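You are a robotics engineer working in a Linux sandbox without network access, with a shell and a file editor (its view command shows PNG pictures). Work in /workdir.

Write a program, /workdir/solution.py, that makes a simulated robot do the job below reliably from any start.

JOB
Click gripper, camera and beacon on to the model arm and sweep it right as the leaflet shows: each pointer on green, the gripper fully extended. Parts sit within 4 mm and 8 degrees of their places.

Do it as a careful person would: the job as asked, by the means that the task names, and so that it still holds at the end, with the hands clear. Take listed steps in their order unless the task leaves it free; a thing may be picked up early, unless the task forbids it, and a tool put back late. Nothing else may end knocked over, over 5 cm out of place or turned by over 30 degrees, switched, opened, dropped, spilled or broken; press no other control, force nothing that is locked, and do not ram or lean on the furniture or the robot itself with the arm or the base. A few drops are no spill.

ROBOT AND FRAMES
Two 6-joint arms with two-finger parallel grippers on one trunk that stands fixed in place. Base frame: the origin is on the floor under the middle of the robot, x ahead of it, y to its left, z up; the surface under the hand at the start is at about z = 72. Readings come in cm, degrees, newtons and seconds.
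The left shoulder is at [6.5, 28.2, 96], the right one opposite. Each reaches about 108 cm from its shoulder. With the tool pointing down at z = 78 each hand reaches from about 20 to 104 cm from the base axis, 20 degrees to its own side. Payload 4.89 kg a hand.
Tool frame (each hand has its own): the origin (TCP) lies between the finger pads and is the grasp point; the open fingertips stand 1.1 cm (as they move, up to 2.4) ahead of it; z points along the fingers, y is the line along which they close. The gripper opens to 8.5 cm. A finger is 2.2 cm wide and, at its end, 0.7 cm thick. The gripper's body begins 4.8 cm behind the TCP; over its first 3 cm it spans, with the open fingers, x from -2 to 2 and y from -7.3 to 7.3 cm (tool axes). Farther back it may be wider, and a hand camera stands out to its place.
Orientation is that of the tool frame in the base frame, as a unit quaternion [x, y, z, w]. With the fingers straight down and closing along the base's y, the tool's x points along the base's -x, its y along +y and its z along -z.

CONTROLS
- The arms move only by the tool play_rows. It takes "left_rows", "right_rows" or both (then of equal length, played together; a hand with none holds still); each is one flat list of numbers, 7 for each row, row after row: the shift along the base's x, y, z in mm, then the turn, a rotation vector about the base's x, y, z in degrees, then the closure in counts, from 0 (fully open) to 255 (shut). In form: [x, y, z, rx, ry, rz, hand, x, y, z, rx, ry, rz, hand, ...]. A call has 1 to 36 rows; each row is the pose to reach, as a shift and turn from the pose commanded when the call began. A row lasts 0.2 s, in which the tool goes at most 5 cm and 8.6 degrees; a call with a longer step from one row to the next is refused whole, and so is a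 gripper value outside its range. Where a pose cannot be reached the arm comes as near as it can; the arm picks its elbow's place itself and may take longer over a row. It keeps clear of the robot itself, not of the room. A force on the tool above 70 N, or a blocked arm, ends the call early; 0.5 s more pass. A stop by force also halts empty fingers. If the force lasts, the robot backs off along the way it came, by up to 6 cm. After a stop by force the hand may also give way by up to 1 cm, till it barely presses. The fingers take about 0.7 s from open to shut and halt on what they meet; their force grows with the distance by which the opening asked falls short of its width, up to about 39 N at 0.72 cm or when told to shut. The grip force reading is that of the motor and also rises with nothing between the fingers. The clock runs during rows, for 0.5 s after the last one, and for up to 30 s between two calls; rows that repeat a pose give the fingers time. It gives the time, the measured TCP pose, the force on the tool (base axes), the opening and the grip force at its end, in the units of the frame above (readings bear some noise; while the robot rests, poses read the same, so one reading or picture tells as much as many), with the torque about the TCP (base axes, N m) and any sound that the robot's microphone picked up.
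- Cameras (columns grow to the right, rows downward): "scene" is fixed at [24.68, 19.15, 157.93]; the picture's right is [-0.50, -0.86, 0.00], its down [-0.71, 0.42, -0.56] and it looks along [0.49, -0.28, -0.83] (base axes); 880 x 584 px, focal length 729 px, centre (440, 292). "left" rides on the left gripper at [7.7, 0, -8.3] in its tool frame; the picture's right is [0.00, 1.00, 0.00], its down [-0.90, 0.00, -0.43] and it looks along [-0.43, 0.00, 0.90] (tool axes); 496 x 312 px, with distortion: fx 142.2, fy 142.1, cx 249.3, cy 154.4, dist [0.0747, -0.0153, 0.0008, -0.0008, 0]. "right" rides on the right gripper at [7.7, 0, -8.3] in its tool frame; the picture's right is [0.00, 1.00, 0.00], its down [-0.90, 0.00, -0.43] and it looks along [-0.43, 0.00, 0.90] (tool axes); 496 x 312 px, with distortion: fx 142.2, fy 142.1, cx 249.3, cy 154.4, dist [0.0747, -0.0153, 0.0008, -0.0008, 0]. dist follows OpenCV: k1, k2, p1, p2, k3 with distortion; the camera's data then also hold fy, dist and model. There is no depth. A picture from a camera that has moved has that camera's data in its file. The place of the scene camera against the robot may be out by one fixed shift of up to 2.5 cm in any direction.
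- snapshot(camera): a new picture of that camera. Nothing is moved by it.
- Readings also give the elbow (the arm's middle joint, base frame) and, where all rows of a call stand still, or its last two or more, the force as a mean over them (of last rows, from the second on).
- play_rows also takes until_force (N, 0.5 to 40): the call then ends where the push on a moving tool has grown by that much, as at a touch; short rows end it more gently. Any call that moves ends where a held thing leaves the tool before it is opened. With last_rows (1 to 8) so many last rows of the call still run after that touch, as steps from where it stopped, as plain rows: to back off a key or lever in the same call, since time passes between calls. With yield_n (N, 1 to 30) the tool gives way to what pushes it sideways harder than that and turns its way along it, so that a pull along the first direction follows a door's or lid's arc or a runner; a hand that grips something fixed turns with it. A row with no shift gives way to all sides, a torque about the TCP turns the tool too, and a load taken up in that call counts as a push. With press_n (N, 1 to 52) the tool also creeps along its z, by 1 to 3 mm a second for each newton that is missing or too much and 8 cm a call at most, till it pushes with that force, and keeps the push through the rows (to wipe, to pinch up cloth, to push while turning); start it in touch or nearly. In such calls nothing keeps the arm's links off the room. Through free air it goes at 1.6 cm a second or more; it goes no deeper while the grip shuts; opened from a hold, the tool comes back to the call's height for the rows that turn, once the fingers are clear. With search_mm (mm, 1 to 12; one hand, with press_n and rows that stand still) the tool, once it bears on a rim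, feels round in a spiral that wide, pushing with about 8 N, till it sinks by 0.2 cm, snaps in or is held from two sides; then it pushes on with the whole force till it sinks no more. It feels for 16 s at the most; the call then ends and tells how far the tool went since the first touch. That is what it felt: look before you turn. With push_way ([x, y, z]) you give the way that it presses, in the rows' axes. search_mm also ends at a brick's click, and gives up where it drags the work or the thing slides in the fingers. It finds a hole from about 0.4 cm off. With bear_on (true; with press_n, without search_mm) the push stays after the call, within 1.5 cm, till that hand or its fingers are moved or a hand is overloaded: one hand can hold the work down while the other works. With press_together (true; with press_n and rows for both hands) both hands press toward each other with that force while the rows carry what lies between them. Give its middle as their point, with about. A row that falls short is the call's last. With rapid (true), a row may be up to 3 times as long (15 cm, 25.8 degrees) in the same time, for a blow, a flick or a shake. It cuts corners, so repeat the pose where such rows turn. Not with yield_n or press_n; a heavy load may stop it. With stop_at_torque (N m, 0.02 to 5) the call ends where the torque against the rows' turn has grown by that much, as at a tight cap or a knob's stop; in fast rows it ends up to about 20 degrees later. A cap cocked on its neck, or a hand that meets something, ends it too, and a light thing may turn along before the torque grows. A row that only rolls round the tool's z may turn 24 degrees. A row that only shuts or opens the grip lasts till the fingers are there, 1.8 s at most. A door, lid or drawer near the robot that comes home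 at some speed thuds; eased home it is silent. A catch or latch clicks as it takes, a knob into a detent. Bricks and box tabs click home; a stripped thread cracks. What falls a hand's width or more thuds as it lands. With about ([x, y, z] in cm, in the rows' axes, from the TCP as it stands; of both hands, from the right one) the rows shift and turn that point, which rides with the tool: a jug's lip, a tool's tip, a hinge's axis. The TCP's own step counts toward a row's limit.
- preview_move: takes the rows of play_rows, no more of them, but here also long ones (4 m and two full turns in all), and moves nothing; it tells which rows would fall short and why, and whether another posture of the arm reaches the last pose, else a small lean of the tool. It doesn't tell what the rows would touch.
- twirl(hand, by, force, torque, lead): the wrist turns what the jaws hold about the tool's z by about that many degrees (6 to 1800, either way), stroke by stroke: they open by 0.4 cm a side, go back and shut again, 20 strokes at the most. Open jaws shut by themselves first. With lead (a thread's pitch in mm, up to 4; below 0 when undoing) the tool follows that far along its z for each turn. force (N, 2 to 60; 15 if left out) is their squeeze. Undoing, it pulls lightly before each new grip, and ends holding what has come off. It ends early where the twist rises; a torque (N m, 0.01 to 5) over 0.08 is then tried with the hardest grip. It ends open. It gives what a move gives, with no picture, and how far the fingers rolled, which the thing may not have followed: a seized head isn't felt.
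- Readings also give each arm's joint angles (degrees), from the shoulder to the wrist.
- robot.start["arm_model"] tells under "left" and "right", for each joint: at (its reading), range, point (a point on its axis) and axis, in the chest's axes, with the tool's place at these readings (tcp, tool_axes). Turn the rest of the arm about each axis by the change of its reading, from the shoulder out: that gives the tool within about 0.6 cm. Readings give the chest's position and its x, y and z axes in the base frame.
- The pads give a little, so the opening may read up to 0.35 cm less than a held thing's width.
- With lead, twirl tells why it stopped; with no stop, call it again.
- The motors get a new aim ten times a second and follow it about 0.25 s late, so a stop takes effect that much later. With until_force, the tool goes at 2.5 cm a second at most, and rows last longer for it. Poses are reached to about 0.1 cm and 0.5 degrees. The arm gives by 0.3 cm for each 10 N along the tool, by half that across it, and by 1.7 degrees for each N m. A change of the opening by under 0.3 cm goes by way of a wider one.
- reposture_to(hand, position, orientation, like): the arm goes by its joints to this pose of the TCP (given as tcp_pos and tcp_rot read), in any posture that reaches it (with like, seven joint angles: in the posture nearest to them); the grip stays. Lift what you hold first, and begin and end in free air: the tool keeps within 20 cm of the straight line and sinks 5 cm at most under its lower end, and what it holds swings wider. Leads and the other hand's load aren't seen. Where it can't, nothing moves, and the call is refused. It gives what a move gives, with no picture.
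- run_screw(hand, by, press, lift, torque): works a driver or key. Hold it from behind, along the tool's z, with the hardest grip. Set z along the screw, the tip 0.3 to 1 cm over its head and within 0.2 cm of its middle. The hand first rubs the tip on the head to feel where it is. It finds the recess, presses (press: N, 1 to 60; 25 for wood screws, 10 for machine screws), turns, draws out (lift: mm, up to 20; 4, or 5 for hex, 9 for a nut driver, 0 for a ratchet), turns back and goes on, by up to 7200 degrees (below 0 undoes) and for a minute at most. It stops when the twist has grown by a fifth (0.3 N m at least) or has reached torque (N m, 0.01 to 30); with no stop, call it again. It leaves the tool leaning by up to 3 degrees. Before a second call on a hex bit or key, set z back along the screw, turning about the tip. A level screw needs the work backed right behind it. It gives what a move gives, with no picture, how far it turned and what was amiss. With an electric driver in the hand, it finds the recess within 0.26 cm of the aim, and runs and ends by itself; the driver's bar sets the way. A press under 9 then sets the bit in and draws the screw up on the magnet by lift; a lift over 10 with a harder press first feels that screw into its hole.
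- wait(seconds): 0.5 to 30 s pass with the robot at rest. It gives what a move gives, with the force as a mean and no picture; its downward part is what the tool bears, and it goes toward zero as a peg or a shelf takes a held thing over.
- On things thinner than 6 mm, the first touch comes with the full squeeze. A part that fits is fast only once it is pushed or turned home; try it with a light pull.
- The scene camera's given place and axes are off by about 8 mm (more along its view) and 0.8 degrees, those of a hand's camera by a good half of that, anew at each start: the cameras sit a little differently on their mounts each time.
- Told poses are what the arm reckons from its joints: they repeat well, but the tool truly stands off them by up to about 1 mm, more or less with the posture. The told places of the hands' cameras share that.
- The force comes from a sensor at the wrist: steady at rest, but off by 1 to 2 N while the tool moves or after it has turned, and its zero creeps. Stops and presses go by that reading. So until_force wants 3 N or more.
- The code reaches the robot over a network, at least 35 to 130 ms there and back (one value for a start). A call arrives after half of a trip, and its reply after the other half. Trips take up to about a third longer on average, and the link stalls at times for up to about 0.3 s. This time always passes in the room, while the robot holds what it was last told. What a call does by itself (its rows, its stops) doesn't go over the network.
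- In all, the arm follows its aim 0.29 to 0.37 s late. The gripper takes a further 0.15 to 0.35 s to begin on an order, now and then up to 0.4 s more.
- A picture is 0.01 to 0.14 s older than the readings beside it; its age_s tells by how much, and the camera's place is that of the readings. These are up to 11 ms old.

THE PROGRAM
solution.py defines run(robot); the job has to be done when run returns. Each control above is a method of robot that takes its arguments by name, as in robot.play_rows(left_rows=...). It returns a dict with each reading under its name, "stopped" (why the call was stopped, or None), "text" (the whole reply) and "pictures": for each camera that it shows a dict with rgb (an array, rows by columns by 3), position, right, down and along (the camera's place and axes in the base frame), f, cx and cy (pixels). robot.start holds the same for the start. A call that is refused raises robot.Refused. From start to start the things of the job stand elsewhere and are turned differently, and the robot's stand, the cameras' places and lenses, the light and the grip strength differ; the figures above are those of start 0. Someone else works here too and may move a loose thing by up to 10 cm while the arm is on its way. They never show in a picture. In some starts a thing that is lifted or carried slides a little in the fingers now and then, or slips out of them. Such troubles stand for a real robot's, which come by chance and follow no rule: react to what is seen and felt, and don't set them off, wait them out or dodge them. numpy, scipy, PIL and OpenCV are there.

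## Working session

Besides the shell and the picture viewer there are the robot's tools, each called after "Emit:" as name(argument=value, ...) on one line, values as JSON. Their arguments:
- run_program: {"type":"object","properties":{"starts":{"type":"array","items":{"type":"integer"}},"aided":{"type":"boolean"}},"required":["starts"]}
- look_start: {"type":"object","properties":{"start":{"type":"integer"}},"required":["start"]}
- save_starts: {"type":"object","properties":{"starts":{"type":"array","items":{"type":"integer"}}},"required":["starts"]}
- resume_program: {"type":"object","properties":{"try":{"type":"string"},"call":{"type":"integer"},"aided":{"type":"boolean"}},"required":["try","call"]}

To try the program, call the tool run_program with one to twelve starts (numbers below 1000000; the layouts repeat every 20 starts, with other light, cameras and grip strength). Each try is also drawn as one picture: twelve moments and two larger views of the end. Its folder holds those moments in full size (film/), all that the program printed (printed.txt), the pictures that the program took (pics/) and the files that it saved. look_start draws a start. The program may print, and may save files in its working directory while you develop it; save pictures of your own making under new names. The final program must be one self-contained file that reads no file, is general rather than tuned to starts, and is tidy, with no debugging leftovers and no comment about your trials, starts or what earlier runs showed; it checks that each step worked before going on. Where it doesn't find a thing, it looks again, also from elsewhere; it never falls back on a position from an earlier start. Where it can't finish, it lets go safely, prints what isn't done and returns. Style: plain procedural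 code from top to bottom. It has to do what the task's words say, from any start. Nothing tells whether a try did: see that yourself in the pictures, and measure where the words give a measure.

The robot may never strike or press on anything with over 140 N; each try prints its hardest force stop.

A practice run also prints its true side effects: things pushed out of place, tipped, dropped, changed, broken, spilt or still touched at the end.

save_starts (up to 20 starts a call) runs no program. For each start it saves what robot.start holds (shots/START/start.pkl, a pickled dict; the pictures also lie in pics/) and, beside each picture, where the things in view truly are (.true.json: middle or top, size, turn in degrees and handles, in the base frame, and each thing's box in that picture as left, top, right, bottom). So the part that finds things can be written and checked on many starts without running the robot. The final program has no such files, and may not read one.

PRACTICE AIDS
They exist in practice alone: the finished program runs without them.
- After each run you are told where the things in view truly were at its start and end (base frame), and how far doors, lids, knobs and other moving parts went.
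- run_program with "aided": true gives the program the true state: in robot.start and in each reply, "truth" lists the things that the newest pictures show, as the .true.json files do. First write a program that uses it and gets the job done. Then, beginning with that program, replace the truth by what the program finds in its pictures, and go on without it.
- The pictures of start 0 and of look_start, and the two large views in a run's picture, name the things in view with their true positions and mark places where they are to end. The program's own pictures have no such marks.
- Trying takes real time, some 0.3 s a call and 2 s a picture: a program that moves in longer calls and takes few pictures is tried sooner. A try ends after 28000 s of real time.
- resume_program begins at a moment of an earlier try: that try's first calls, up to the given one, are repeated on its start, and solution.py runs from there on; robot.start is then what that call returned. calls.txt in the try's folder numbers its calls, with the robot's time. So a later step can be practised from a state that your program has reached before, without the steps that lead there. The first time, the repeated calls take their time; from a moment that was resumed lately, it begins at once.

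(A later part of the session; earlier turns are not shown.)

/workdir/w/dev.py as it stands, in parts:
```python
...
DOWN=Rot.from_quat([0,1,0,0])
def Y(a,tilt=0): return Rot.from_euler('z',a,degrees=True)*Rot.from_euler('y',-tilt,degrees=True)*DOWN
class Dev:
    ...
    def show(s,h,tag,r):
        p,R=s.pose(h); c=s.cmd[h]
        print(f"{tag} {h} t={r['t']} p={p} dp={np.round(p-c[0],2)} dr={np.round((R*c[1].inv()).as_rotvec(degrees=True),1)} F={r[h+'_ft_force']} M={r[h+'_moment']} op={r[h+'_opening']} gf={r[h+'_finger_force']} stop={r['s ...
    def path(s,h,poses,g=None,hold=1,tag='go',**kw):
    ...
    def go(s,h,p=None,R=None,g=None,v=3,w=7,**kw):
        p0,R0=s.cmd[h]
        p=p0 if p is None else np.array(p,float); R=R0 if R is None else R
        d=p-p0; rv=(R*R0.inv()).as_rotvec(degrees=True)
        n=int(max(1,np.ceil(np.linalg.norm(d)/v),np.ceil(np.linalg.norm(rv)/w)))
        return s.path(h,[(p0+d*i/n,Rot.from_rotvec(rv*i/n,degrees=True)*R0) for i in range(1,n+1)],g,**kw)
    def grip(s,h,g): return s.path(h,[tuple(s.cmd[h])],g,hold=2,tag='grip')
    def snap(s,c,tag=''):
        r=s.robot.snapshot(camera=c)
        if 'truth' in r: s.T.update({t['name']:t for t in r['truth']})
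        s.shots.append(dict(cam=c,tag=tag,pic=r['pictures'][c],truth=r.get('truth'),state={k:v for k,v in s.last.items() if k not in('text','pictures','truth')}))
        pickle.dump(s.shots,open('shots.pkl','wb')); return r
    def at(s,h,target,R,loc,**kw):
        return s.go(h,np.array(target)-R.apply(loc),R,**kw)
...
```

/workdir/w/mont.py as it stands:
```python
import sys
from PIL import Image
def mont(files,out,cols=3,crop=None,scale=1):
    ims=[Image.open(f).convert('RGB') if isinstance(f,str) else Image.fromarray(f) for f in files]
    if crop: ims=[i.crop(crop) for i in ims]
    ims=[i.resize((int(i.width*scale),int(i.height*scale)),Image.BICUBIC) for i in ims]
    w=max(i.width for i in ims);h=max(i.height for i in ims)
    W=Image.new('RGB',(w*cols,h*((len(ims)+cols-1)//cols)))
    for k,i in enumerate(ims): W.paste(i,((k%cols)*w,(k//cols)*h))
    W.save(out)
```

Emit:
run_program(starts=[9], aided=true)

```text
start 9: the program ran to its end; ended at 164 s after 90 calls; force stops 0; side effects: none; picture: runs/003_start9/film.png
truly, at the start (base frame, cm): beacon middle [84.1, 8.8, 73.9], turned 59.0 degrees; model gripper middle [62.8, 1.7, 74.2], turned -14.0 degrees; model camera middle [75.1, 7.7, 73.9], turned 153.0 degrees; turret middle [72.5, -13.7, 81.0], turned to -45.0 degrees (shut -45.0, open 0.0); parts block middle [68.5, 12.3, 72.6], turned -90.0 degrees; upper arm middle [77.8, -8.4, 82.5], turned to -90.0 degrees (shut -90.0, open 45.0); slide middle [85.2, -1.0, 86.9], slid to -0.0 (shut 0.0, open 3.0); wrist middle [85.8, -0.4, 84.7], turned to 90.0 degrees (shut -30.0, open 90.0); forearm middle [84.0, -2.2, 82.5], turned to -0.0 degrees (shut 0.0, open 110.0); arm leaflet middle [103.2, 11.6, 85.3], turned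 -84.0 degrees
truly, at the end (base frame, cm): beacon middle [84.1, 8.9, 73.9], turned 59.0 degrees; model gripper middle [62.8, 1.7, 74.2], turned -14.0 degrees; model camera middle [75.0, 7.8, 73.9], turned 153.0 degrees; slide middle [85.5, -0.7, 86.9], slid to -0.0 (shut 0.0, open 3.0); wrist middle [85.9, -0.3, 84.6], turned to 84.1 degrees (shut -30.0, open 90.0); forearm middle [84.0, -2.2, 82.5], turned to -0.0 degrees (shut 0.0, open 110.0); upper arm middle [77.8, -8.4, 82.5], turned to -90.0 degrees (shut -90.0, open 45.0); arm leaflet middle [103.2, 11.6, 85.3], turned -84.0 degrees; parts block middle [68.5, 12.3, 72.6], turned -90.0 degrees; turret middle [72.5, -13.7, 81.0], turned to -45.0 degrees (shut -45.0, open 0.0)
truly, parts that move: turret turns from -45 (shut) to 0 (open) degrees: -45 at the start, -45 to -45 on the way, -45 at the end; upper arm turns from -90 (shut) to 45 (open) degrees: -90 at the start, -90 to -90 on the way, -90 at the end; slide slides from 0 (shut) to 30 (open) mm: -0 at the start, -0 to -0 on the way, -0 at the end; wrist turns from -30 (shut) to 90 (open) degrees: 90 at the start, 84.1 to 90 on the way, 84.1 at the end; forearm turns from 0 (shut) to 110 (open) degrees: -0 at the start, -0 to -0 on the way, -0 at the end
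0.05] op=2.21 gf=24.5 stop=None {"left joints allow a turn about the tool's z of": [80.0, -270.0]}
go right t=140.6 p=[ 54.98  -4.66 109.43] dp=[-0.02  0.02  0.02] dr=[ 0.2  0.1 -0.2] F=[1.6, -0.4, -3.8] M=[0.49, 0.01, 0.24] op=8.53 gf=0.0 stop=None {"right joints allow a turn about the tool's z of": [260.0, -80.0]}
go right t=142.3 p=[ 55.03   5.34 107.36] dp=[ 0.03  0.02 -0.05] dr=[ 0.2  0.1 -0.2] F=[1.0, -0.4, -3.3] M=[0.44, -0.02, 0.14] op=8.53 gf=0.0 stop=None {"right joints allow a turn about the tool's z of": [210.0, -130.0]}
go right t=144.2 p=[ 55.01  -4.66 109.39] dp=[ 0.01  0.02 -0.02] dr=[ 0.2  0.1 -0.2] F=[0.8, -0.6, -3.7] M=[0.47, -0.01, 0.13] op=8.53 gf=0.1 stop=None {"right joints allow a turn about the tool's z of": [260.0, -80.0]}
go right t=146.8 p=[ 58.23  -1.4  106.64] dp=[-0.01 -0.01  0.03] dr=[ 0.1 -0.2 -0.2] F=[0.6, 0.2, -1.4] M=[0.06, -0.05, 0.04] op=8.53 gf=0.1 stop=None {"right joints allow a turn about the tool's z of": [200.0, -140.0]}
go right t=148.6 p=[ 58.21   8.59 104.62] dp=[-0.03 -0.02  0.01] dr=[-0.  -0.1 -0.3] F=[1.2, -0.2, -1.6] M=[0.1, -0.02, 0.13] op=8.53 gf=0.0 stop=None {"right joints allow a turn about the tool's z of": [200.0, -150.0]}
go right t=150.4 p=[ 58.24  -1.41 106.61] dp=[-0.   -0.02 -0.  ] dr=[ 0.3 -0.1 -0.2] F=[1.3, 0.5, -1.6] M=[0.06, 0.0, 0.09] op=8.53 gf=0.1 stop=None {"right joints allow a turn about the tool's z of": [200.0, -140.0]}
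go right t=153.1 p=[ 49.99 -24.97 103.98] dp=[-0.01  0.03 -0.02] dr=[-0.   0.1 -0.2] F=[0.5, 0.2, -1.3] M=[0.02, -0.07, 0.03] op=8.53 gf=0.1 stop=None {"right joints allow a turn about the tool's z of": [220.0, -120.0]}
go left t=157.4 p=[84.09  8.82 91.99] dp=[-0.01  0.02 -0.01] dr=[-0.2  0.  -0.1] F=[-0.8, 0.6, 0.3] M=[-0.07, -0.11, 0.0] op=2.16 gf=25.0 stop=None {"left joints allow a turn about the tool's z of": [190.0, -160.0]}
go left t=160.1 p=[84.12  8.82 75.9 ] dp=[0.02 0.02 0.05] dr=[-0.3 -0.1 -0.1] F=[-0.2, 0.4, 0.2] M=[-0.05, -0.03, -0.01] op=2.16 gf=24.8 stop=None {"left joints allow a turn about the tool's z of": [190.0, -160.0]}
grip left t=161.8 p=[84.13  8.82 75.9 ] dp=[0.03 0.02 0.05] dr=[-0.3 -0.1 -0.1] F=[-0.4, 0.4, -0.1] M=[-0.03, -0.07, -0.01] op=5.17 gf=0.1 stop=None {"left joints allow a turn about the tool's z of": [190.0, -160.0]}
go left t=163.9 p=[84.09  8.84 92.05] dp=[-0.01  0.04  0.05] dr=[-0.3 -0.1 -0.1] F=[-0.4, 0.1, 0.0] M=[0.0, -0.06, -0.02] op=5.17 gf=0.1 stop=None {"left joints allow a turn about the tool's z of": [190.0, -160.0]}
```

```bash
cd /workdir/w; sed -i "s/not k.startswith(('left_','right_','chest'))/not k.startswith(('left_','right_','chest','left j','right j'))/" dev.py; python3 -c "
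from mont import *
import pickle
S=pickle.load(open('../runs/003_start9/shots.pkl','rb'))
print([(i,s['tag']) for i,s in enumerate(S)])
for s in S: print([ (t['now']) for t in s['truth'] if t['name']=='wrist'],end=' ')
mont([s['pic']['rgb'] for s in S[:5]],'a.png',2,(140,20,360,190),4)
mont([s['pic']['rgb'] for s in S[5:]],'b.png',5,(170,40,330,240),2.3)
"; grep grip ../runs/003_start9/printed.txt | cut -c1-200
```

```text
[(0, 'model gripper'), (1, 'side'), (2, 'side'), (3, 'side'), (4, 'top'), (5, 'model gripper open'), (6, 'model gripper shut'), (7, 'model gripper held'), (8, 'model gripper under'), (9, 'model gripper under'), (10, 'model camera open'), (11, 'model camera shut'), (12, 'model camera held'), (13, 'model camera under'), (14, 'model camera under'), (15, 'beacon open'), (16, 'beacon shut'), (17, 'beacon held'), (18, 'beacon under'), (19, 'beacon under')]
[90.0] [84.1] [84.1] [84.1] [84.1] [84.1] [84.1] [84.1] [84.1] [84.1] [84.1] [84.1] [84.1] [84.1] [84.1] [84.1] [84.1] [84.1] [84.1] [84.1] grip left t=54.4 p=[62.77  1.68 75.27] dp=[-0.03 -0.02  0.07] dr=[ 0.   0.2 -0.1] F=[-0.9, 3.0, 4.9] M=[-0.4, -0.1, 0.1] op=2.21 gf=24.5 stop=None {"left joints allow a turn about the tool's z of": [9
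   TRUE model gripper {'centre': [62.8, 1.7, 91.0], 'size': [2.2, 3.0, 4.4], 'yaw': -14.0, 'tilt': 0, 'foot_top_z': [88.8, 93.2]}
grip left t=84.5 p=[62.74  1.7  75.27] dp=[-0.06  0.    0.02] dr=[0. 0. 0.] F=[-1.1, 3.0, 4.6] M=[-0.4, -0.12, 0.11] op=5.21 gf=0.0 stop=None {"left joints allow a turn about the tool's z of": [90.0, 
grip left t=93.9 p=[75.05  7.69 75.83] dp=[-0.05 -0.01  0.03] dr=[ 0.1 -0.  -0.1] F=[-0.1, 0.9, 1.8] M=[-0.11, -0.02, 0.01] op=1.99 gf=24.3 stop=None {"left joints allow a turn about the tool's z of":
grip left t=123.4 p=[75.11  7.69 75.88] dp=[ 0.01 -0.01  0.03] dr=[-0.  -0.1  0.1] F=[-0.2, 1.3, 1.4] M=[-0.16, -0.02, 0.01] op=5.21 gf=0.1 stop=None {"left joints allow a turn about the tool's z of":
grip left t=131.3 p=[84.1   8.8  75.86] dp=[0.   0.   0.06] dr=[-0.1 -0.1  0. ] F=[0.0, 0.8, 0.6] M=[-0.11, -0.02, -0.01] op=2.25 gf=25.1 stop=None {"left joints allow a turn about the tool's z of": [
grip left t=161.8 p=[84.13  8.82 75.9 ] dp=[0.03 0.02 0.05] dr=[-0.3 -0.1 -0.1] F=[-0.4, 0.4, -0.1] M=[-0.03, -0.07, -0.01] op=5.17 gf=0.1 stop=None {"left joints allow a turn about the tool's z of": 
```

View /workdir/w/a.png

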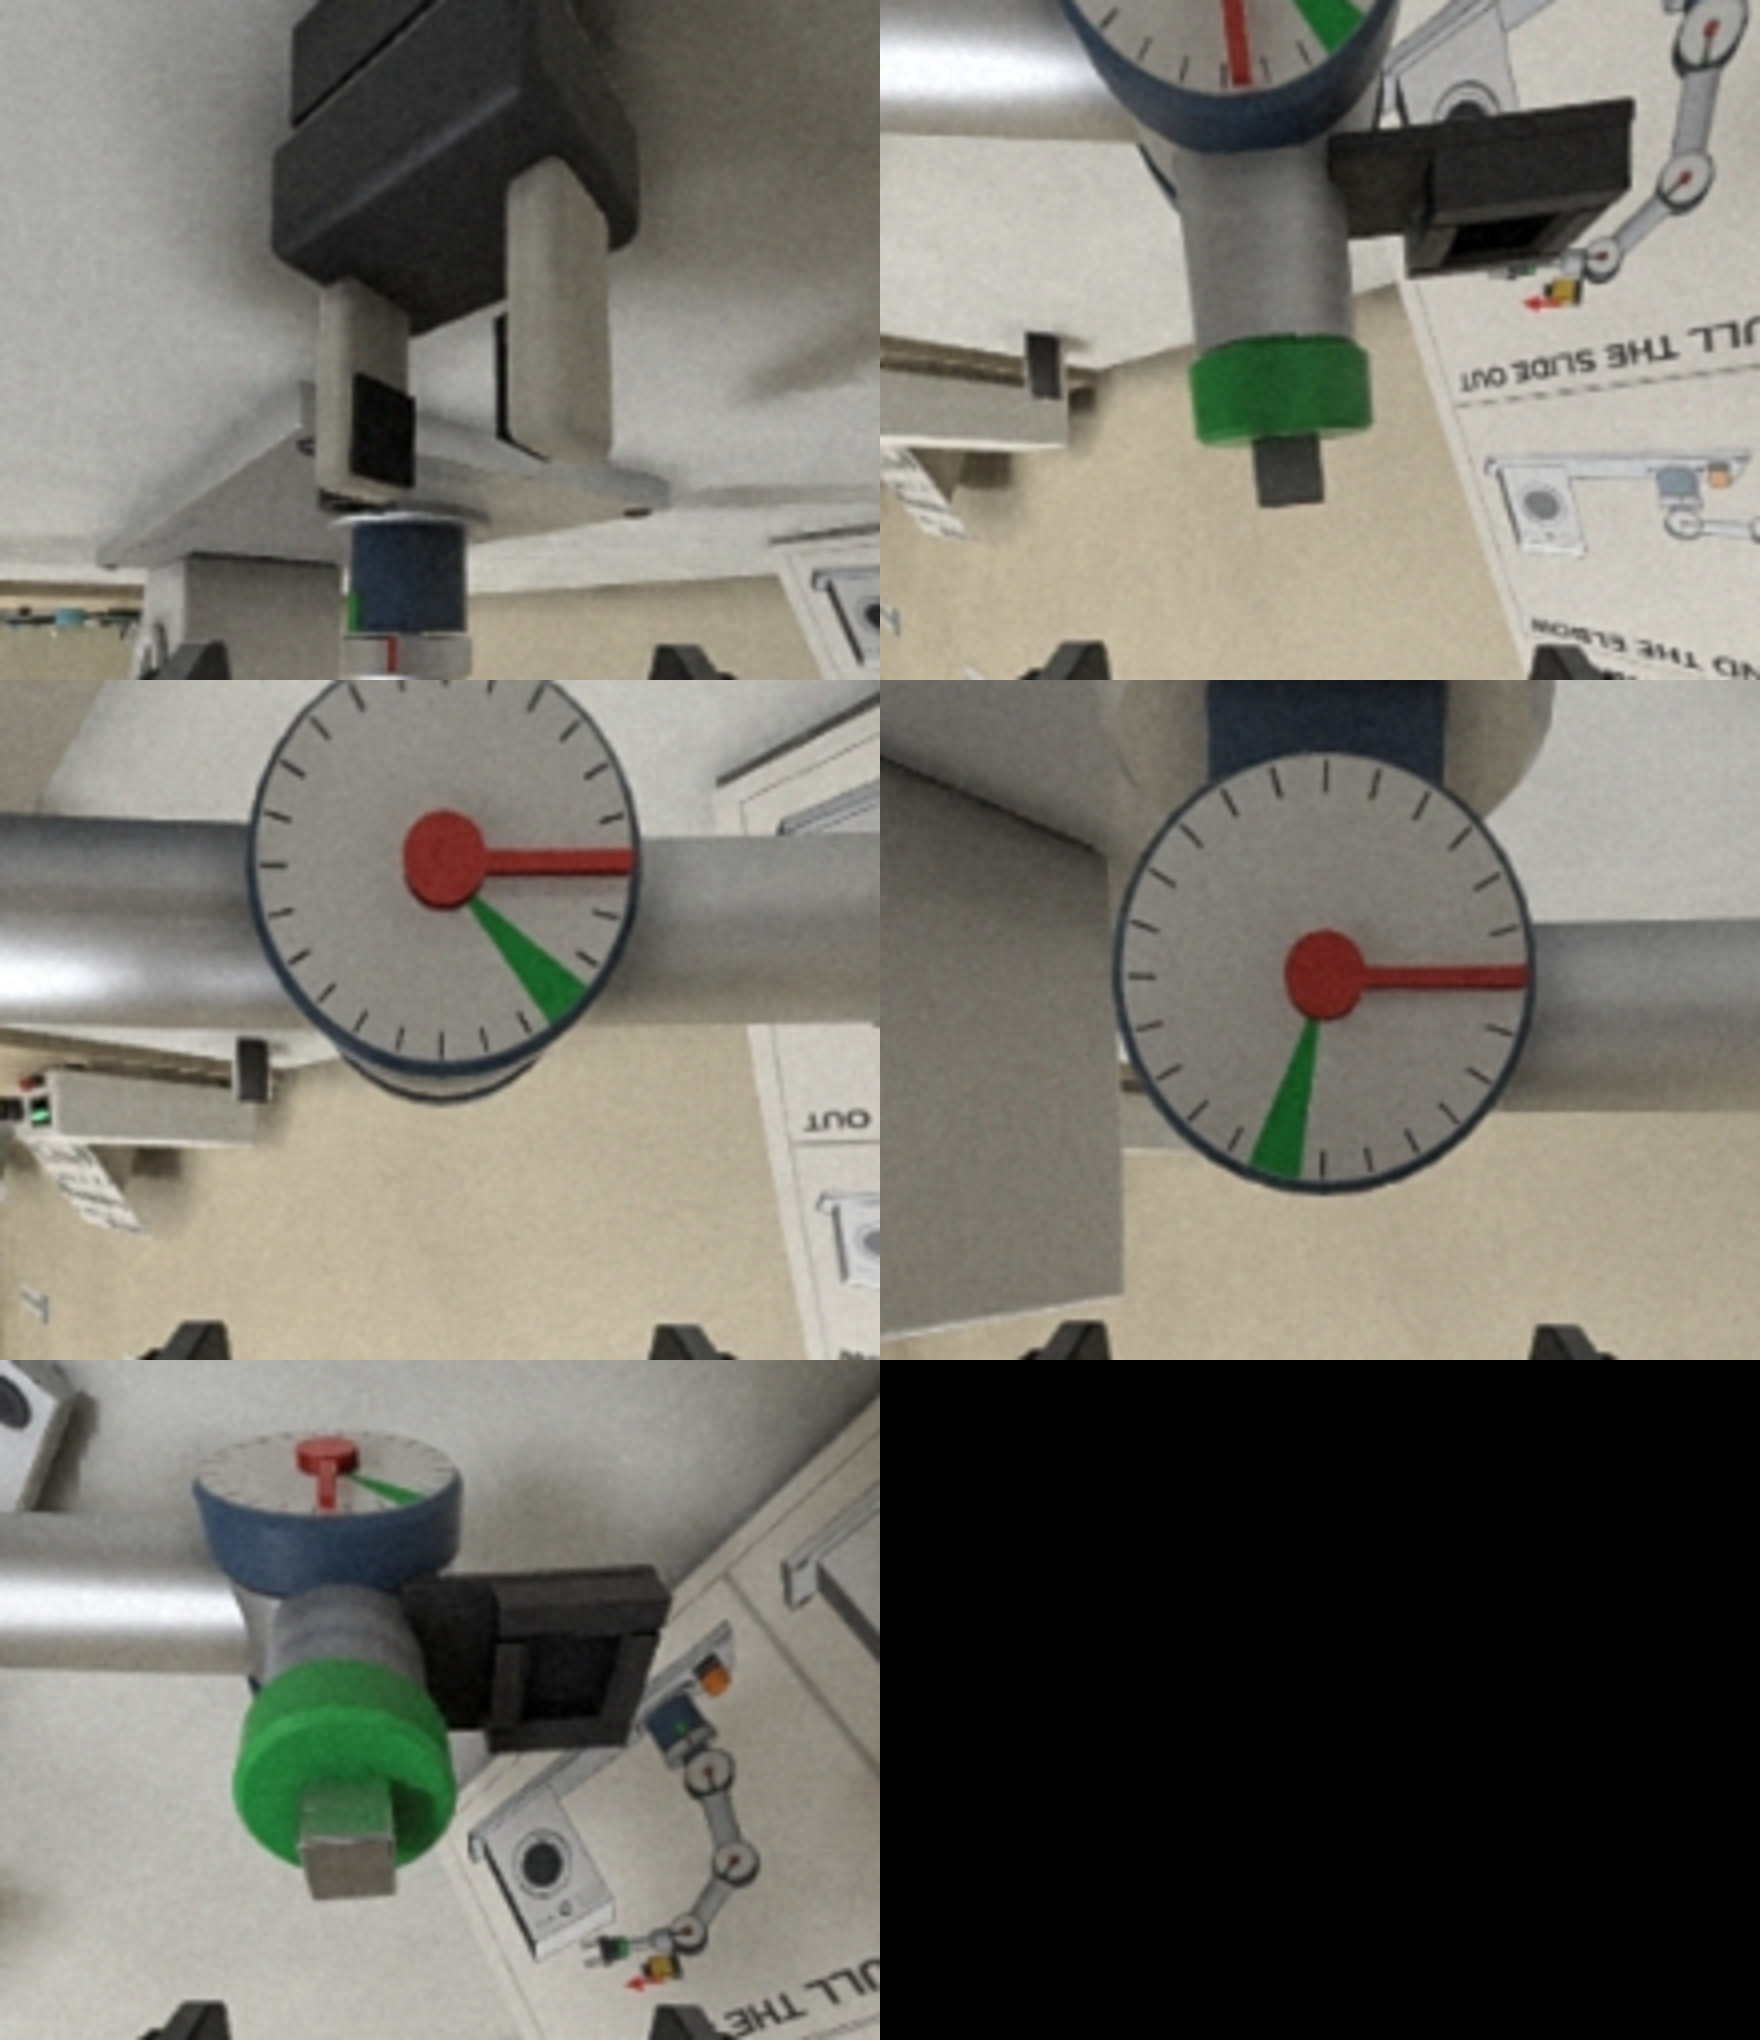

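View /workdir/w/b.png

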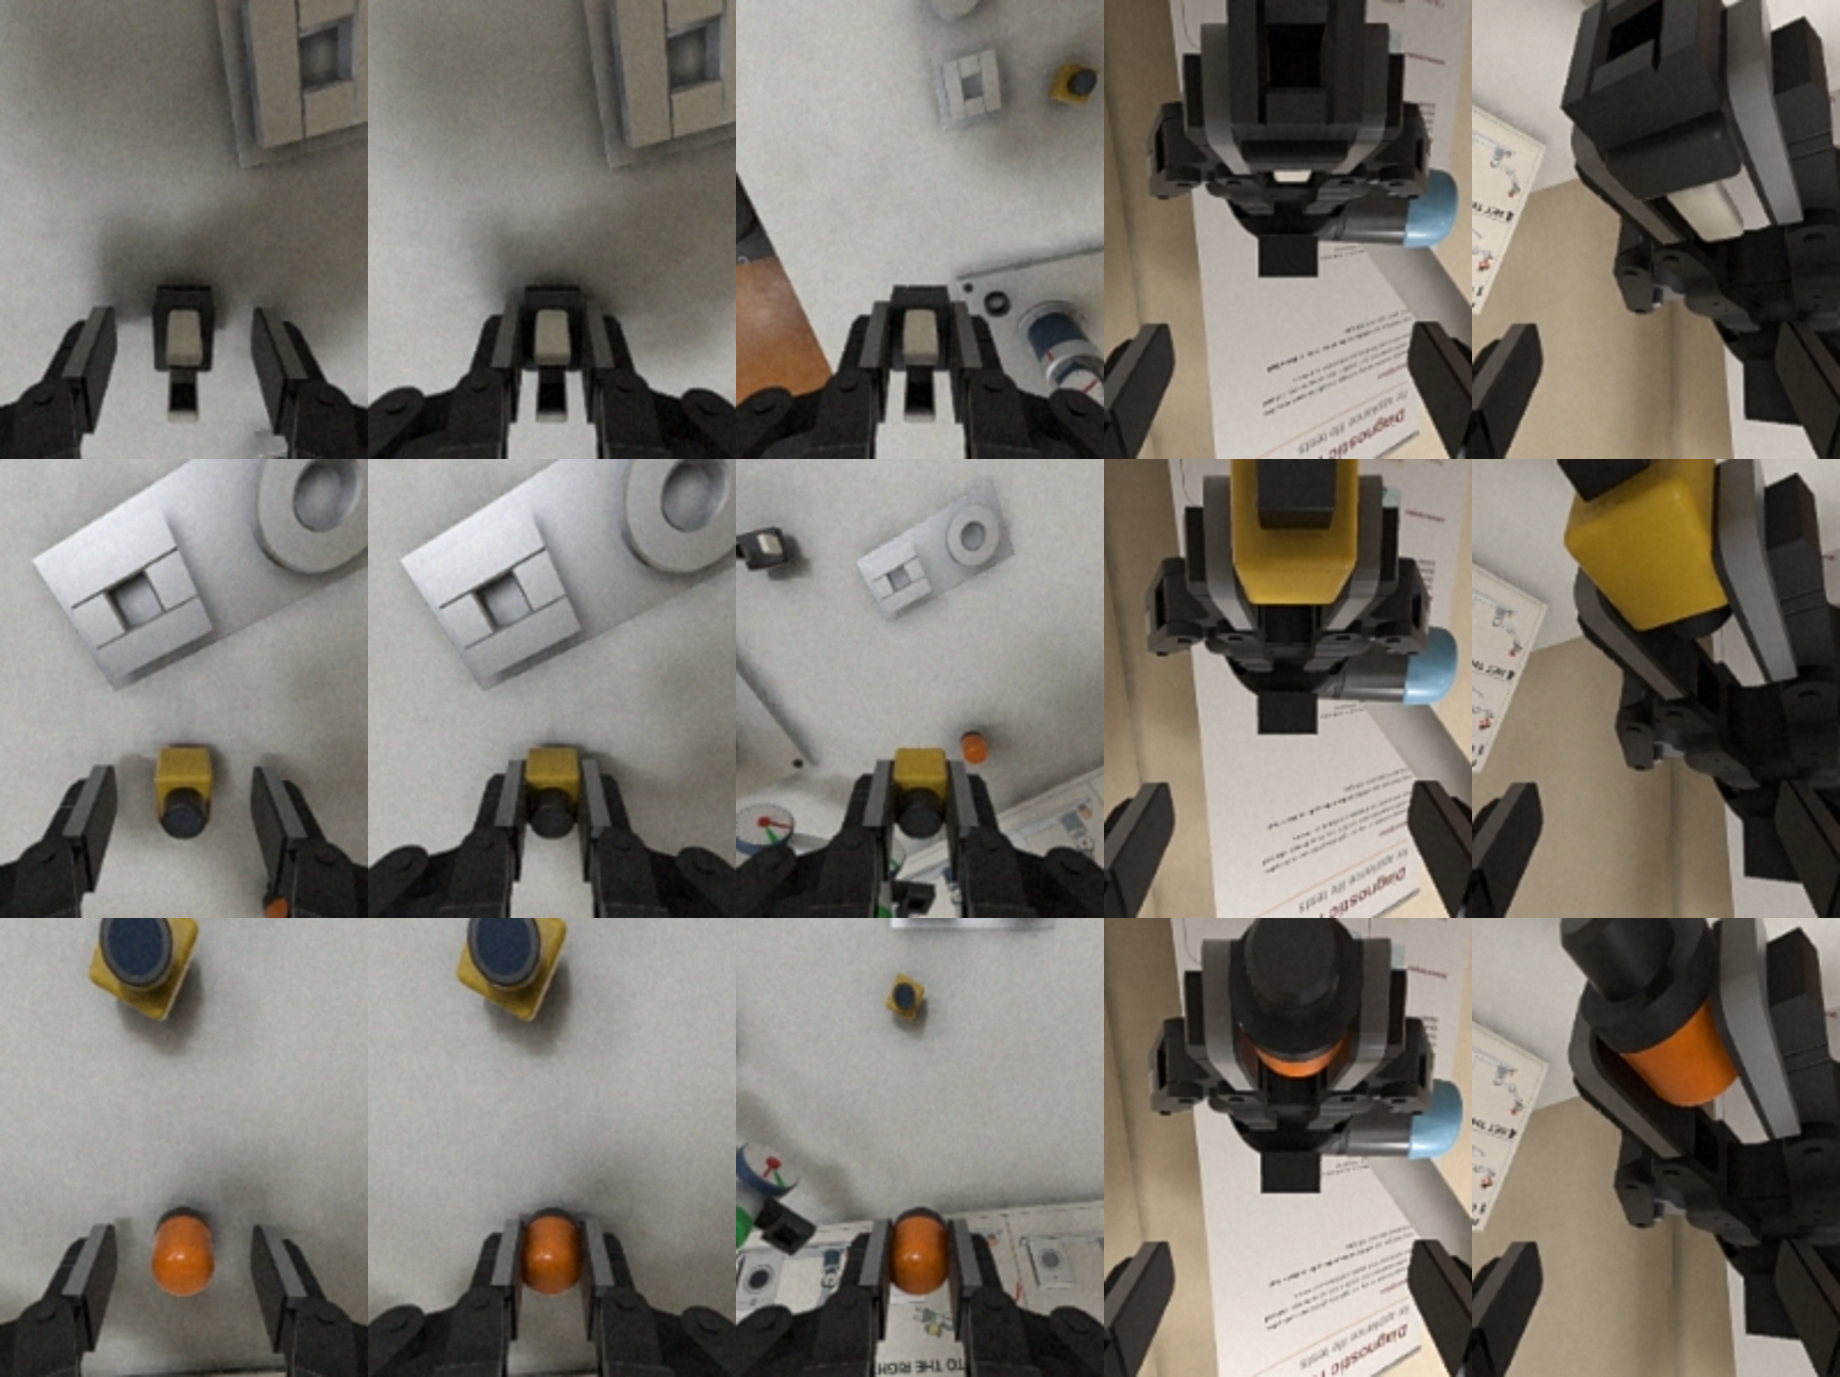

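```bash
cd /workdir/w; cat > geo.py <<'E'
import numpy as np,cv2,pickle
from scipy.spatial.transform import Rotation as Rot
def proj(pic,X,he=None):
    A=np.array([pic['right'],pic['down'],pic['along']],float); c=np.array(pic['position'],float)
    Xc=(np.asarray(X,float)-c)@A.T
    if he is not None: Xc=Rot.from_rotvec(np.radians(he[3:])).apply((Xc-he[:3]).reshape(-1,3),inverse=True).reshape(Xc.shape)
    x=Xc[...,0]/Xc[...,2];y=Xc[...,1]/Xc[...,2]
    if pic.get('dist') is not None:
        k1,k2,p1,p2,k3=pic['dist']; r=x*x+y*y; s=1+r*(k1+r*(k2+r*k3))
        x,y=x*s+2*p1*x*y+p2*(r+2*x*x),y*s+p1*(r+2*y*y)+2*p2*x*y
    return np.stack([pic['cx']+pic['f']*x,pic['cy']+pic.get('fy',pic['f'])*y],-1)
def rect(pic,o,a,b,ra,rb,res=60,he=None,grid=1.0,gain=1):
    A,B=np.meshgrid(np.arange(ra[0],ra[1],1/res),np.arange(rb[1],rb[0],-1/res))
    X=np.array(o)+A[...,None]*np.array(a)+B[...,None]*np.array(b)
    uv=proj(pic,X,he).astype(np.float32)-.5
    im=cv2.remap(pic['rgb'],uv[...,0],uv[...,1],cv2.INTER_CUBIC)
    im=(255*(im/255.)**gain).astype(np.uint8)
    for x in np.arange(np.ceil(ra[0]/grid)*grid,ra[1],grid):
        for y in np.arange(np.ceil(rb[0]/grid)*grid,rb[1],grid):
            cv2.drawMarker(im,(int(round((x-ra[0])*res)),int(round((rb[1]-y)*res))),(255,0,255) if abs(x)>1e-6 and abs(y)>1e-6 else (0,255,255),cv2.MARKER_CROSS,7)
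    return im
E
python3 -c "
from geo import *
from mont import *
S=pickle.load(open('../runs/003_start9/shots.pkl','rb'))
P=np.array([72.5,-13.7,0]);u=np.array([1,1,0])/2**.5;n=np.array([-1,1,0])/2**.5;z=np.array([0,0,1])
ims=[rect(S[2]['pic'],P+9.5*u+82.5*z+2.1*n,u,z,(-3.5,3.5),(-3.5,3.5),80),rect(S[3]['pic'],P+82.5*z+2.3*n,u,z,(-3.5,3.5),(-3.5,3.5),80),rect(S[1]['pic'],P+18*u+82.5*z+2.0*n,u,z,(-3.5,3.5),(-3.5,3.5),80)]
r=np.radians(5.9);u2=u*np.cos(r)-z*np.sin(r);z2=z*np.cos(r)+u*np.sin(r)
ims+=[rect(S[1]['pic'],P+18*u+82.5*z,u2,z2,(-2,5),(0,7),80,gain=.6),rect(S[4]['pic'],P+18*u+82.5*z+3*z2,u2,n,(-2,5),(-3.5,3.5),80,gain=.6),rect(S[4]['pic'],P+18*u+82.5*z+5.8*z2,u2,n,(-2,5),(-3.5,3.5),80,gain=.6)]
mont(ims,'a.png',3)
"
```

```text
(no output)
```

View /workdir/w/a.png

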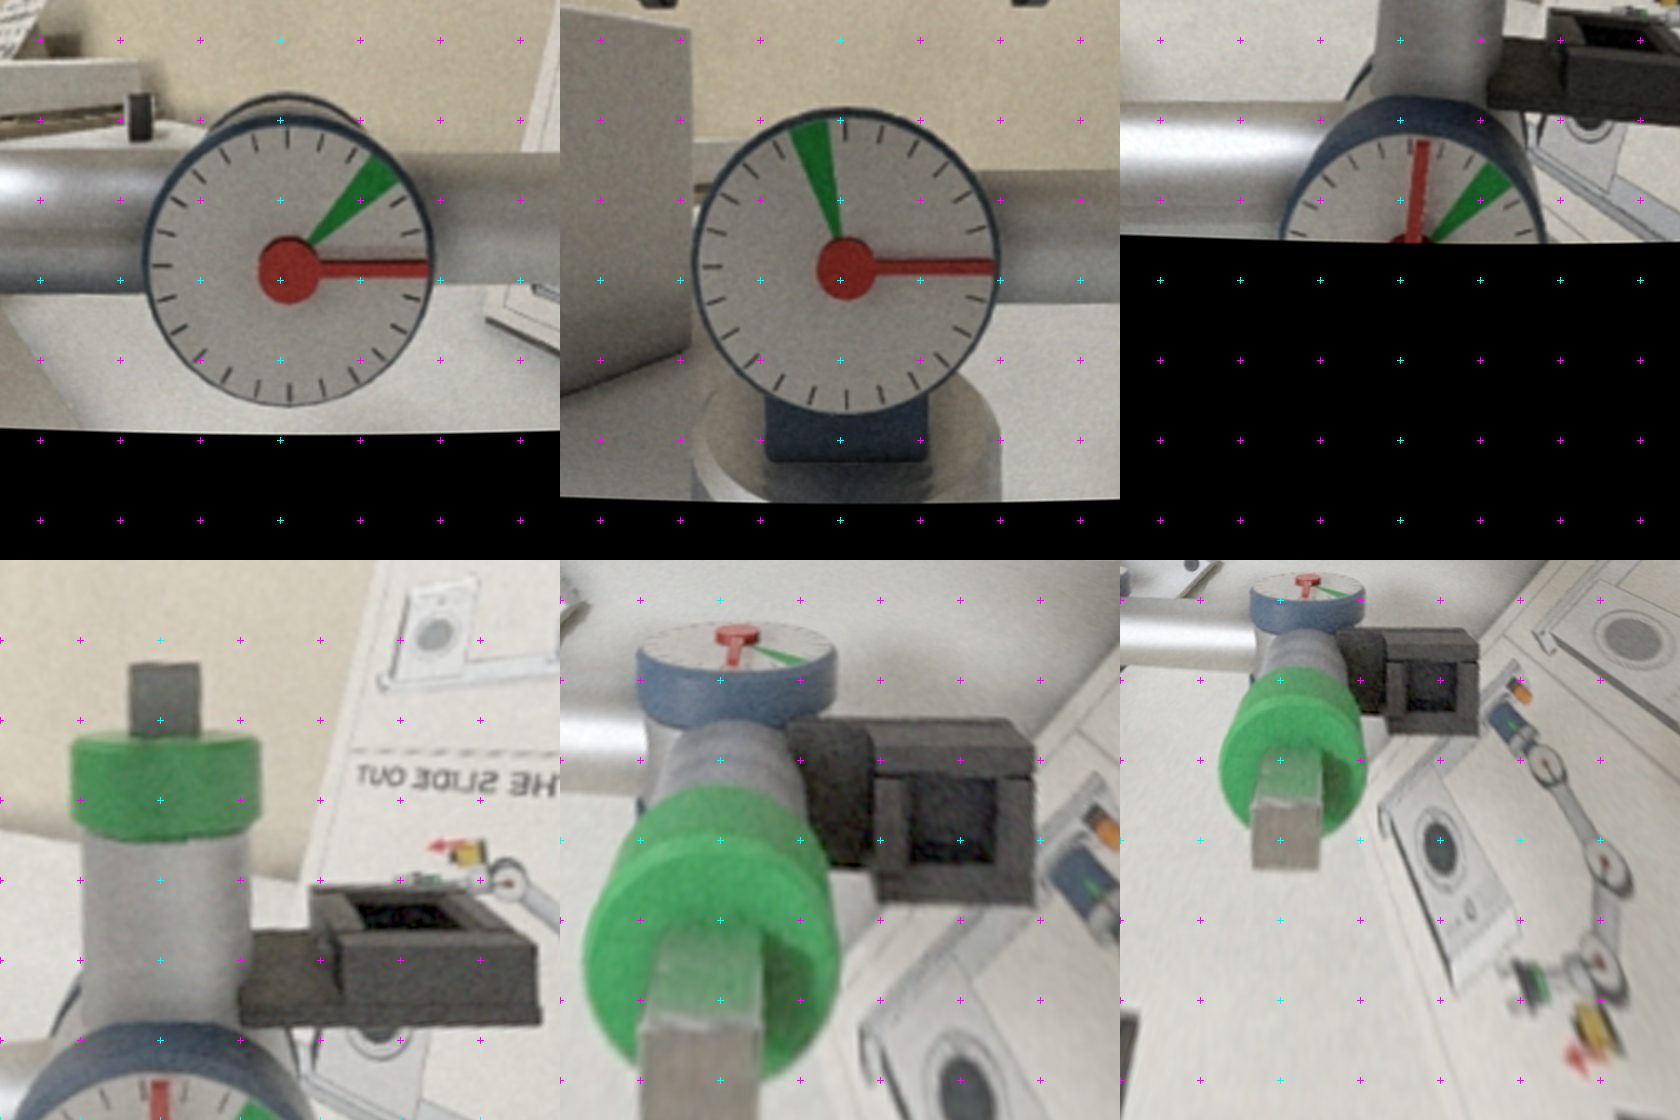

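```bash
cd /workdir; cat > solution.py <<'E'
import sys; sys.path.insert(0,'/workdir/w')
from dev import *
def run(robot):
    d=Dev(robot); T=d.T; L='left'; R='right'
    P=np.array(T['turret']['pivot'][:2]+[0])
    d.go(R,[45,-45,108],DOWN)
    d.go(L,P+[-5,22,104],DOWN)
    # leaflet
    lf=T['arm leaflet']; Rl=Rot.from_euler('z',lf['yaw']+90,degrees=True); c=np.array(lf['centre'])
    def lp(a,s): return np.array([c[0],c[1],72])+Rl.apply([-9.65+s*.45,a,s*.89])
    for a,s in [(17.5,18.5),(-15,10)]:
        d.at(L,lp(a,s)+[-8,0,8],Y(6,45),[7.7,0,0])
        d.at(L,lp(a,s),Y(6,45),[7.7,0,3]); d.snap(L,'leaf')
        d.at(L,lp(a,s)+[-8,0,8],Y(6,45),[7.7,0,0])
    d.go(L,P+[-5,22,104],DOWN)
    # hand shape, seen by the other hand
    S=np.array([55,5,100.])
    d.go(L,S,Y(0,0))
    d.at(R,S+[0,0,6],Y(90,90),[7.7,0,18]); d.snap(R,'hand side')
    d.go(L,S,Y(90,0)); d.snap(R,'hand front 0')
    for g in (100,170,255): d.grip(L,g); d.snap(R,f'hand front {g}'); d.snap(L,f'own {g}')
    d.go(L,S,Y(0,0)); d.snap(R,'hand side shut')
    d.grip(L,0); d.snap(L,'own 0')
    d.go(R,[50,-25,104],Y(45,45))
    for n,hd in [('model gripper',-14),('model camera',-27),('beacon',0)]:
        c=np.array(T[n]['centre'])
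        Rg=Y(hd-90 if n=='model gripper' else hd,0)
        gz=76.3 
        d.go(L,[c[0],c[1],96],Rg,g=100)
        d.go(L,[c[0],c[1],gz],Rg)
        d.grip(L,255)
        d.go(L,[c[0],c[1],96],Rg); d.snap(L,n+' held')
        d.go(L,S,Y(0,0))
        Rr=Y(90,80)
        d.at(R,S+[0,-12,-2.5],Y(90,80)*Rot.from_euler('z',90,degrees=True),[7.7,0,-1])
        Rr=d.cmd[R][1]
        d.at(R,S+[0,0,-2.5],Rr,[7.7,0,-1.5]); d.snap(R,n+' a')
        d.at(R,S+[0,-12,-2.5],Rr,[7.7,0,-1])
        d.go(L,S,Y(-90,0))
        d.at(R,S+[0,0,-2.5],Rr,[7.7,0,-1.5]); d.snap(R,n+' b')
        d.at(R,S+[0,-12,-2.5],Rr,[7.7,0,-1])
        d.go(L,S,Y(-90,80))
        d.at(R,S+[0,-16,0],Rr,[7.7,0,-1])
        d.at(R,S+[0,-4.5,-1],Rr,[6.5,0,-2]); d.snap(R,n+' under')
        d.at(R,S+[0,-16,0],Rr,[7.7,0,-1])
        d.go(L,[c[0],c[1],96],Rg)
        d.go(L,[c[0],c[1],gz+.05],Rg,v=2)
        d.grip(L,100)
        d.go(L,[c[0],c[1],96],Rg)
E
```

```text
(no output)
```

Emit:
run_program(starts=[9], aided=true)

```text
start 9: the program ran to its end; ended at 184 s after 99 calls; force stops 0; side effects: none; picture: runs/004_start9/film.png
truly, at the start (base frame, cm): beacon middle [84.1, 8.8, 73.9], turned 59.0 degrees; model gripper middle [62.8, 1.7, 74.2], turned -14.0 degrees; model camera middle [75.1, 7.7, 73.9], turned 153.0 degrees; turret middle [72.5, -13.7, 81.0], turned to -45.0 degrees (shut -45.0, open 0.0); parts block middle [68.5, 12.3, 72.6], turned -90.0 degrees; upper arm middle [77.8, -8.4, 82.5], turned to -90.0 degrees (shut -90.0, open 45.0); slide middle [85.2, -1.0, 86.9], slid to -0.0 (shut 0.0, open 3.0); wrist middle [85.8, -0.4, 84.7], turned to 90.0 degrees (shut -30.0, open 90.0); forearm middle [84.0, -2.2, 82.5], turned to -0.0 degrees (shut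 0.0, open 110.0); arm leaflet middle [103.2, 11.6, 85.3], turned -84.0 degrees
truly, at the end (base frame, cm): beacon middle [84.1, 8.8, 73.9], turned 59.0 degrees; model gripper middle [62.8, 1.7, 74.2], turned -14.0 degrees; model camera middle [75.1, 7.7, 73.9], turned 153.0 degrees; slide middle [85.2, -1.0, 86.9], slid to -0.0 (shut 0.0, open 3.0); wrist middle [85.8, -0.4, 84.7], turned to 90.0 degrees (shut -30.0, open 90.0); forearm middle [84.0, -2.2, 82.5], turned to -0.0 degrees (shut 0.0, open 110.0); turret middle [72.5, -13.7, 81.0], turned to -45.0 degrees (shut -45.0, open 0.0); upper arm middle [77.8, -8.4, 82.5], turned to -90.0 degrees (shut -90.0, open 45.0); arm leaflet middle [103.2, 11.6, 85.3], turned -84.0 degrees; parts block middle [68.5, 12.3, 72.6], turned -90.0 degrees
truly, parts that move: turret turns from -45 (shut) to 0 (open) degrees: -45 at the start, -45 to -45 on the way, -45 at the end; upper arm turns from -90 (shut) to 45 (open) degrees: -90 at the start, -90 to -90 on the way, -90 at the end; slide slides from 0 (shut) to 30 (open) mm: -0 at the start, -0 to -0 on the way, -0 at the end; wrist turns from -30 (shut) to 90 (open) degrees: 90 at the start, 90 to 90 on the way, 90 at the end; forearm turns from 0 (shut) to 110 (open) degrees: -0 at the start, -0 to -0 on the way, -0 at the end
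 -0.1 -0.1] F=[0.1, 0.4, -0.3] M=[-0.05, 0.0, -0.01] op=0.0 gf=20.4 stop=None {}
go left t=148.3 p=[80.86  8.97 99.08] dp=[-3.24  0.17  3.08] dr=[-0.1 -0.1 -0.1] F=[-0.2, 0.4, 0.0] M=[-0.05, -0.05, -0.02] op=0.0 gf=20.4 stop=None {}
go left t=151.3 p=[ 51.77   5.17 103.1 ] dp=[-3.23  0.17  3.1 ] dr=[-0.1 -0.1 -0.1] F=[0.0, -0.1, -0.2] M=[0.04, -0.01, 0.0] op=0.0 gf=20.4 stop=None {}
go right t=152.6 p=[62.71 -5.98 97.31] dp=[ 0.01  0.04 -0.02] dr=[-0.1  0.1  0.2] F=[1.0, -1.7, -3.6] M=[0.57, 0.03, 0.2] op=8.53 gf=0.0 stop=None {}
go right t=154.5 p=[62.67  6.48 97.22] dp=[-0.03  0.   -0.02] dr=[-0.1  0.1  0.2] F=[1.1, -1.5, -3.9] M=[0.62, 0.01, 0.18] op=8.53 gf=0.0 stop=None {}
go right t=156.5 p=[62.66 -5.99 97.35] dp=[-0.04  0.03  0.02] dr=[0.  0.1 0.1] F=[1.4, -1.0, -3.1] M=[0.5, 0.04, 0.24] op=8.53 gf=0.0 stop=None {}
go left t=160.0 p=[ 51.79   5.16 103.1 ] dp=[-3.21  0.16  3.1 ] dr=[-0.1  0.2  0.2] F=[-1.1, 2.9, 3.9] M=[-0.37, -0.12, 0.08] op=0.0 gf=20.4 stop=None {}
go right t=161.9 p=[62.7   6.48 97.21] dp=[ 0.    0.   -0.03] dr=[-0.1  0.1  0.2] F=[1.0, -1.2, -3.9] M=[0.59, 0.02, 0.17] op=8.53 gf=0.1 stop=None {}
go right t=163.9 p=[62.71 -6.   97.36] dp=[0.01 0.02 0.03] dr=[0.  0.1 0.2] F=[0.8, -1.2, -4.1] M=[0.62, 0.02, 0.14] op=8.53 gf=0.1 stop=None {}
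go left t=167.2 p=[ 51.76   5.17 103.11] dp=[-3.24  0.17  3.11] dr=[-0.2  0.  -0.1] F=[-0.1, 3.4, 0.6] M=[0.01, 0.01, 0.02] op=0.0 gf=20.0 stop=None {}
go right t=168.5 p=[ 62.74 -10.02  99.83] dp=[ 0.04 -0.    0.  ] dr=[-0.1  0.1  0.1] F=[0.8, -1.2, -4.0] M=[0.61, 0.03, 0.15] op=8.53 gf=0.1 stop=None {}
go right t=170.5 p=[61.47  2.48 98.66] dp=[-0.03  0.01  0.01] dr=[-0.1  0.1  0.2] F=[1.1, -1.5, -3.6] M=[0.57, 0.03, 0.2] op=8.53 gf=0.1 stop=None {}
go right t=172.5 p=[ 62.68 -10.04  99.82] dp=[-0.02 -0.02 -0.01] dr=[0.  0.1 0.1] F=[1.1, -1.2, -3.6] M=[0.57, 0.03, 0.18] op=8.53 gf=0.0 stop=None {}
go left t=176.8 p=[80.89  8.96 99.07] dp=[-3.21  0.16  3.07] dr=[ 0.  -0.1  0.1] F=[-0.2, 0.8, 0.1] M=[-0.09, -0.04, 0.0] op=0.0 gf=20.4 stop=None {}
go left t=179.7 p=[80.89  8.99 79.44] dp=[-3.21  0.19  3.09] dr=[ 0.  -0.1  0.1] F=[-0.2, 0.3, 0.5] M=[-0.03, -0.03, -0.01] op=0.0 gf=20.0 stop=None {}
grip left t=181.6 p=[80.9   8.98 79.45] dp=[-3.2   0.18  3.1 ] dr=[ 0.  -0.1  0.1] F=[-0.6, 0.4, 0.1] M=[-0.04, -0.08, -0.01] op=5.21 gf=0.0 stop=None {}
go left t=183.9 p=[80.86  8.98 99.16] dp=[-3.24  0.18  3.16] dr=[ 0.  -0.1  0.1] F=[-0.1, 0.3, -0.3] M=[-0.03, -0.02, -0.02] op=5.21 gf=0.0 stop=None {}
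```

```bash
cd /workdir/w; grep -n "dp=" ../runs/004_start9/printed.txt | head -9| cut -c1-110; python3 -c "
from mont import *
import pickle
S=pickle.load(open('../runs/004_start9/shots.pkl','rb'))
print([(i,s['tag']) for i,s in enumerate(S)])
mont([S[i]['pic']['rgb'] for i in [0,1,2,3,4,6,8,10,9]],'a.png',3,None,1.2)
"
```

```text
1:go right t=2.5 p=[ 45.03 -44.95 108.01] dp=[0.03 0.05 0.01] dr=[ 0.  -0.1  0. ] F=[0.2, 0.9, -0.2] M=[-0.12,
2:go left t=5.0 p=[ 67.46   8.33 104.  ] dp=[-0.04  0.03  0.  ] dr=[0. 0. 0.] F=[0.6, 0.5, 0.4] M=[-0.06, 0.09
3:go left t=8.6 p=[ 97.46  29.41 101.88] dp=[-0.01 -0.02 -0.03] dr=[ 0.  -0.1 -0. ] F=[1.2, 1.0, -1.6] M=[-0.0
4:go left t=10.1 p=[103.33  29.23  96.01] dp=[-0.03  0.02 -0.02] dr=[ 0.  -0.1 -0. ] F=[1.1, 1.6, -1.2] M=[-0.
5:go left t=11.6 p=[ 97.45  29.43 101.88] dp=[-0.02 -0.   -0.03] dr=[ 0.  -0.2 -0. ] F=[1.6, 0.7, -1.8] M=[-0.
6:go left t=14.9 p=[97.   -3.34 94.29] dp=[-0.06 -0.05 -0.05] dr=[ 0.  -0.2 -0. ] F=[1.4, 1.3, -1.1] M=[-0.11,
7:go left t=16.1 p=[99.74 -3.33 91.51] dp=[-3.21  0.18  3.04] dr=[ 0.  -0.1 -0. ] F=[1.1, 0.9, -1.3] M=[-0.06,
8:go left t=17.8 p=[93.8  -3.1  97.42] dp=[-3.26  0.19  3.08] dr=[ 0.  -0.2 -0. ] F=[2.0, 1.2, -1.6] M=[-0.1, 
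9:go left t=21.1 p=[ 64.27   8.42 107.1 ] dp=[-3.23  0.12  3.1 ] dr=[-0.2 -0.  -0.1] F=[0.1, 0.4, -0.3] M=[-0.
[(0, 'leaf'), (1, 'leaf'), (2, 'hand side'), (3, 'hand front 0'), (4, 'hand front 100'), (5, 'own 100'), (6, 'hand front 170'), (7, 'own 170'), (8, 'hand front 255'), (9, 'own 255'), (10, 'hand side shut'), (11, 'own 0'), (12, 'model gripper held'), (13, 'model gripper a'), (14, 'model gripper b'), (15, 'model gripper under'), (16, 'model camera held'), (17, 'model camera a'), (18, 'model camera b'), (19, 'model camera under'), (20, 'beacon held'), (21, 'beacon a'), (22, 'beacon b'), (23, 'beacon under')]
```

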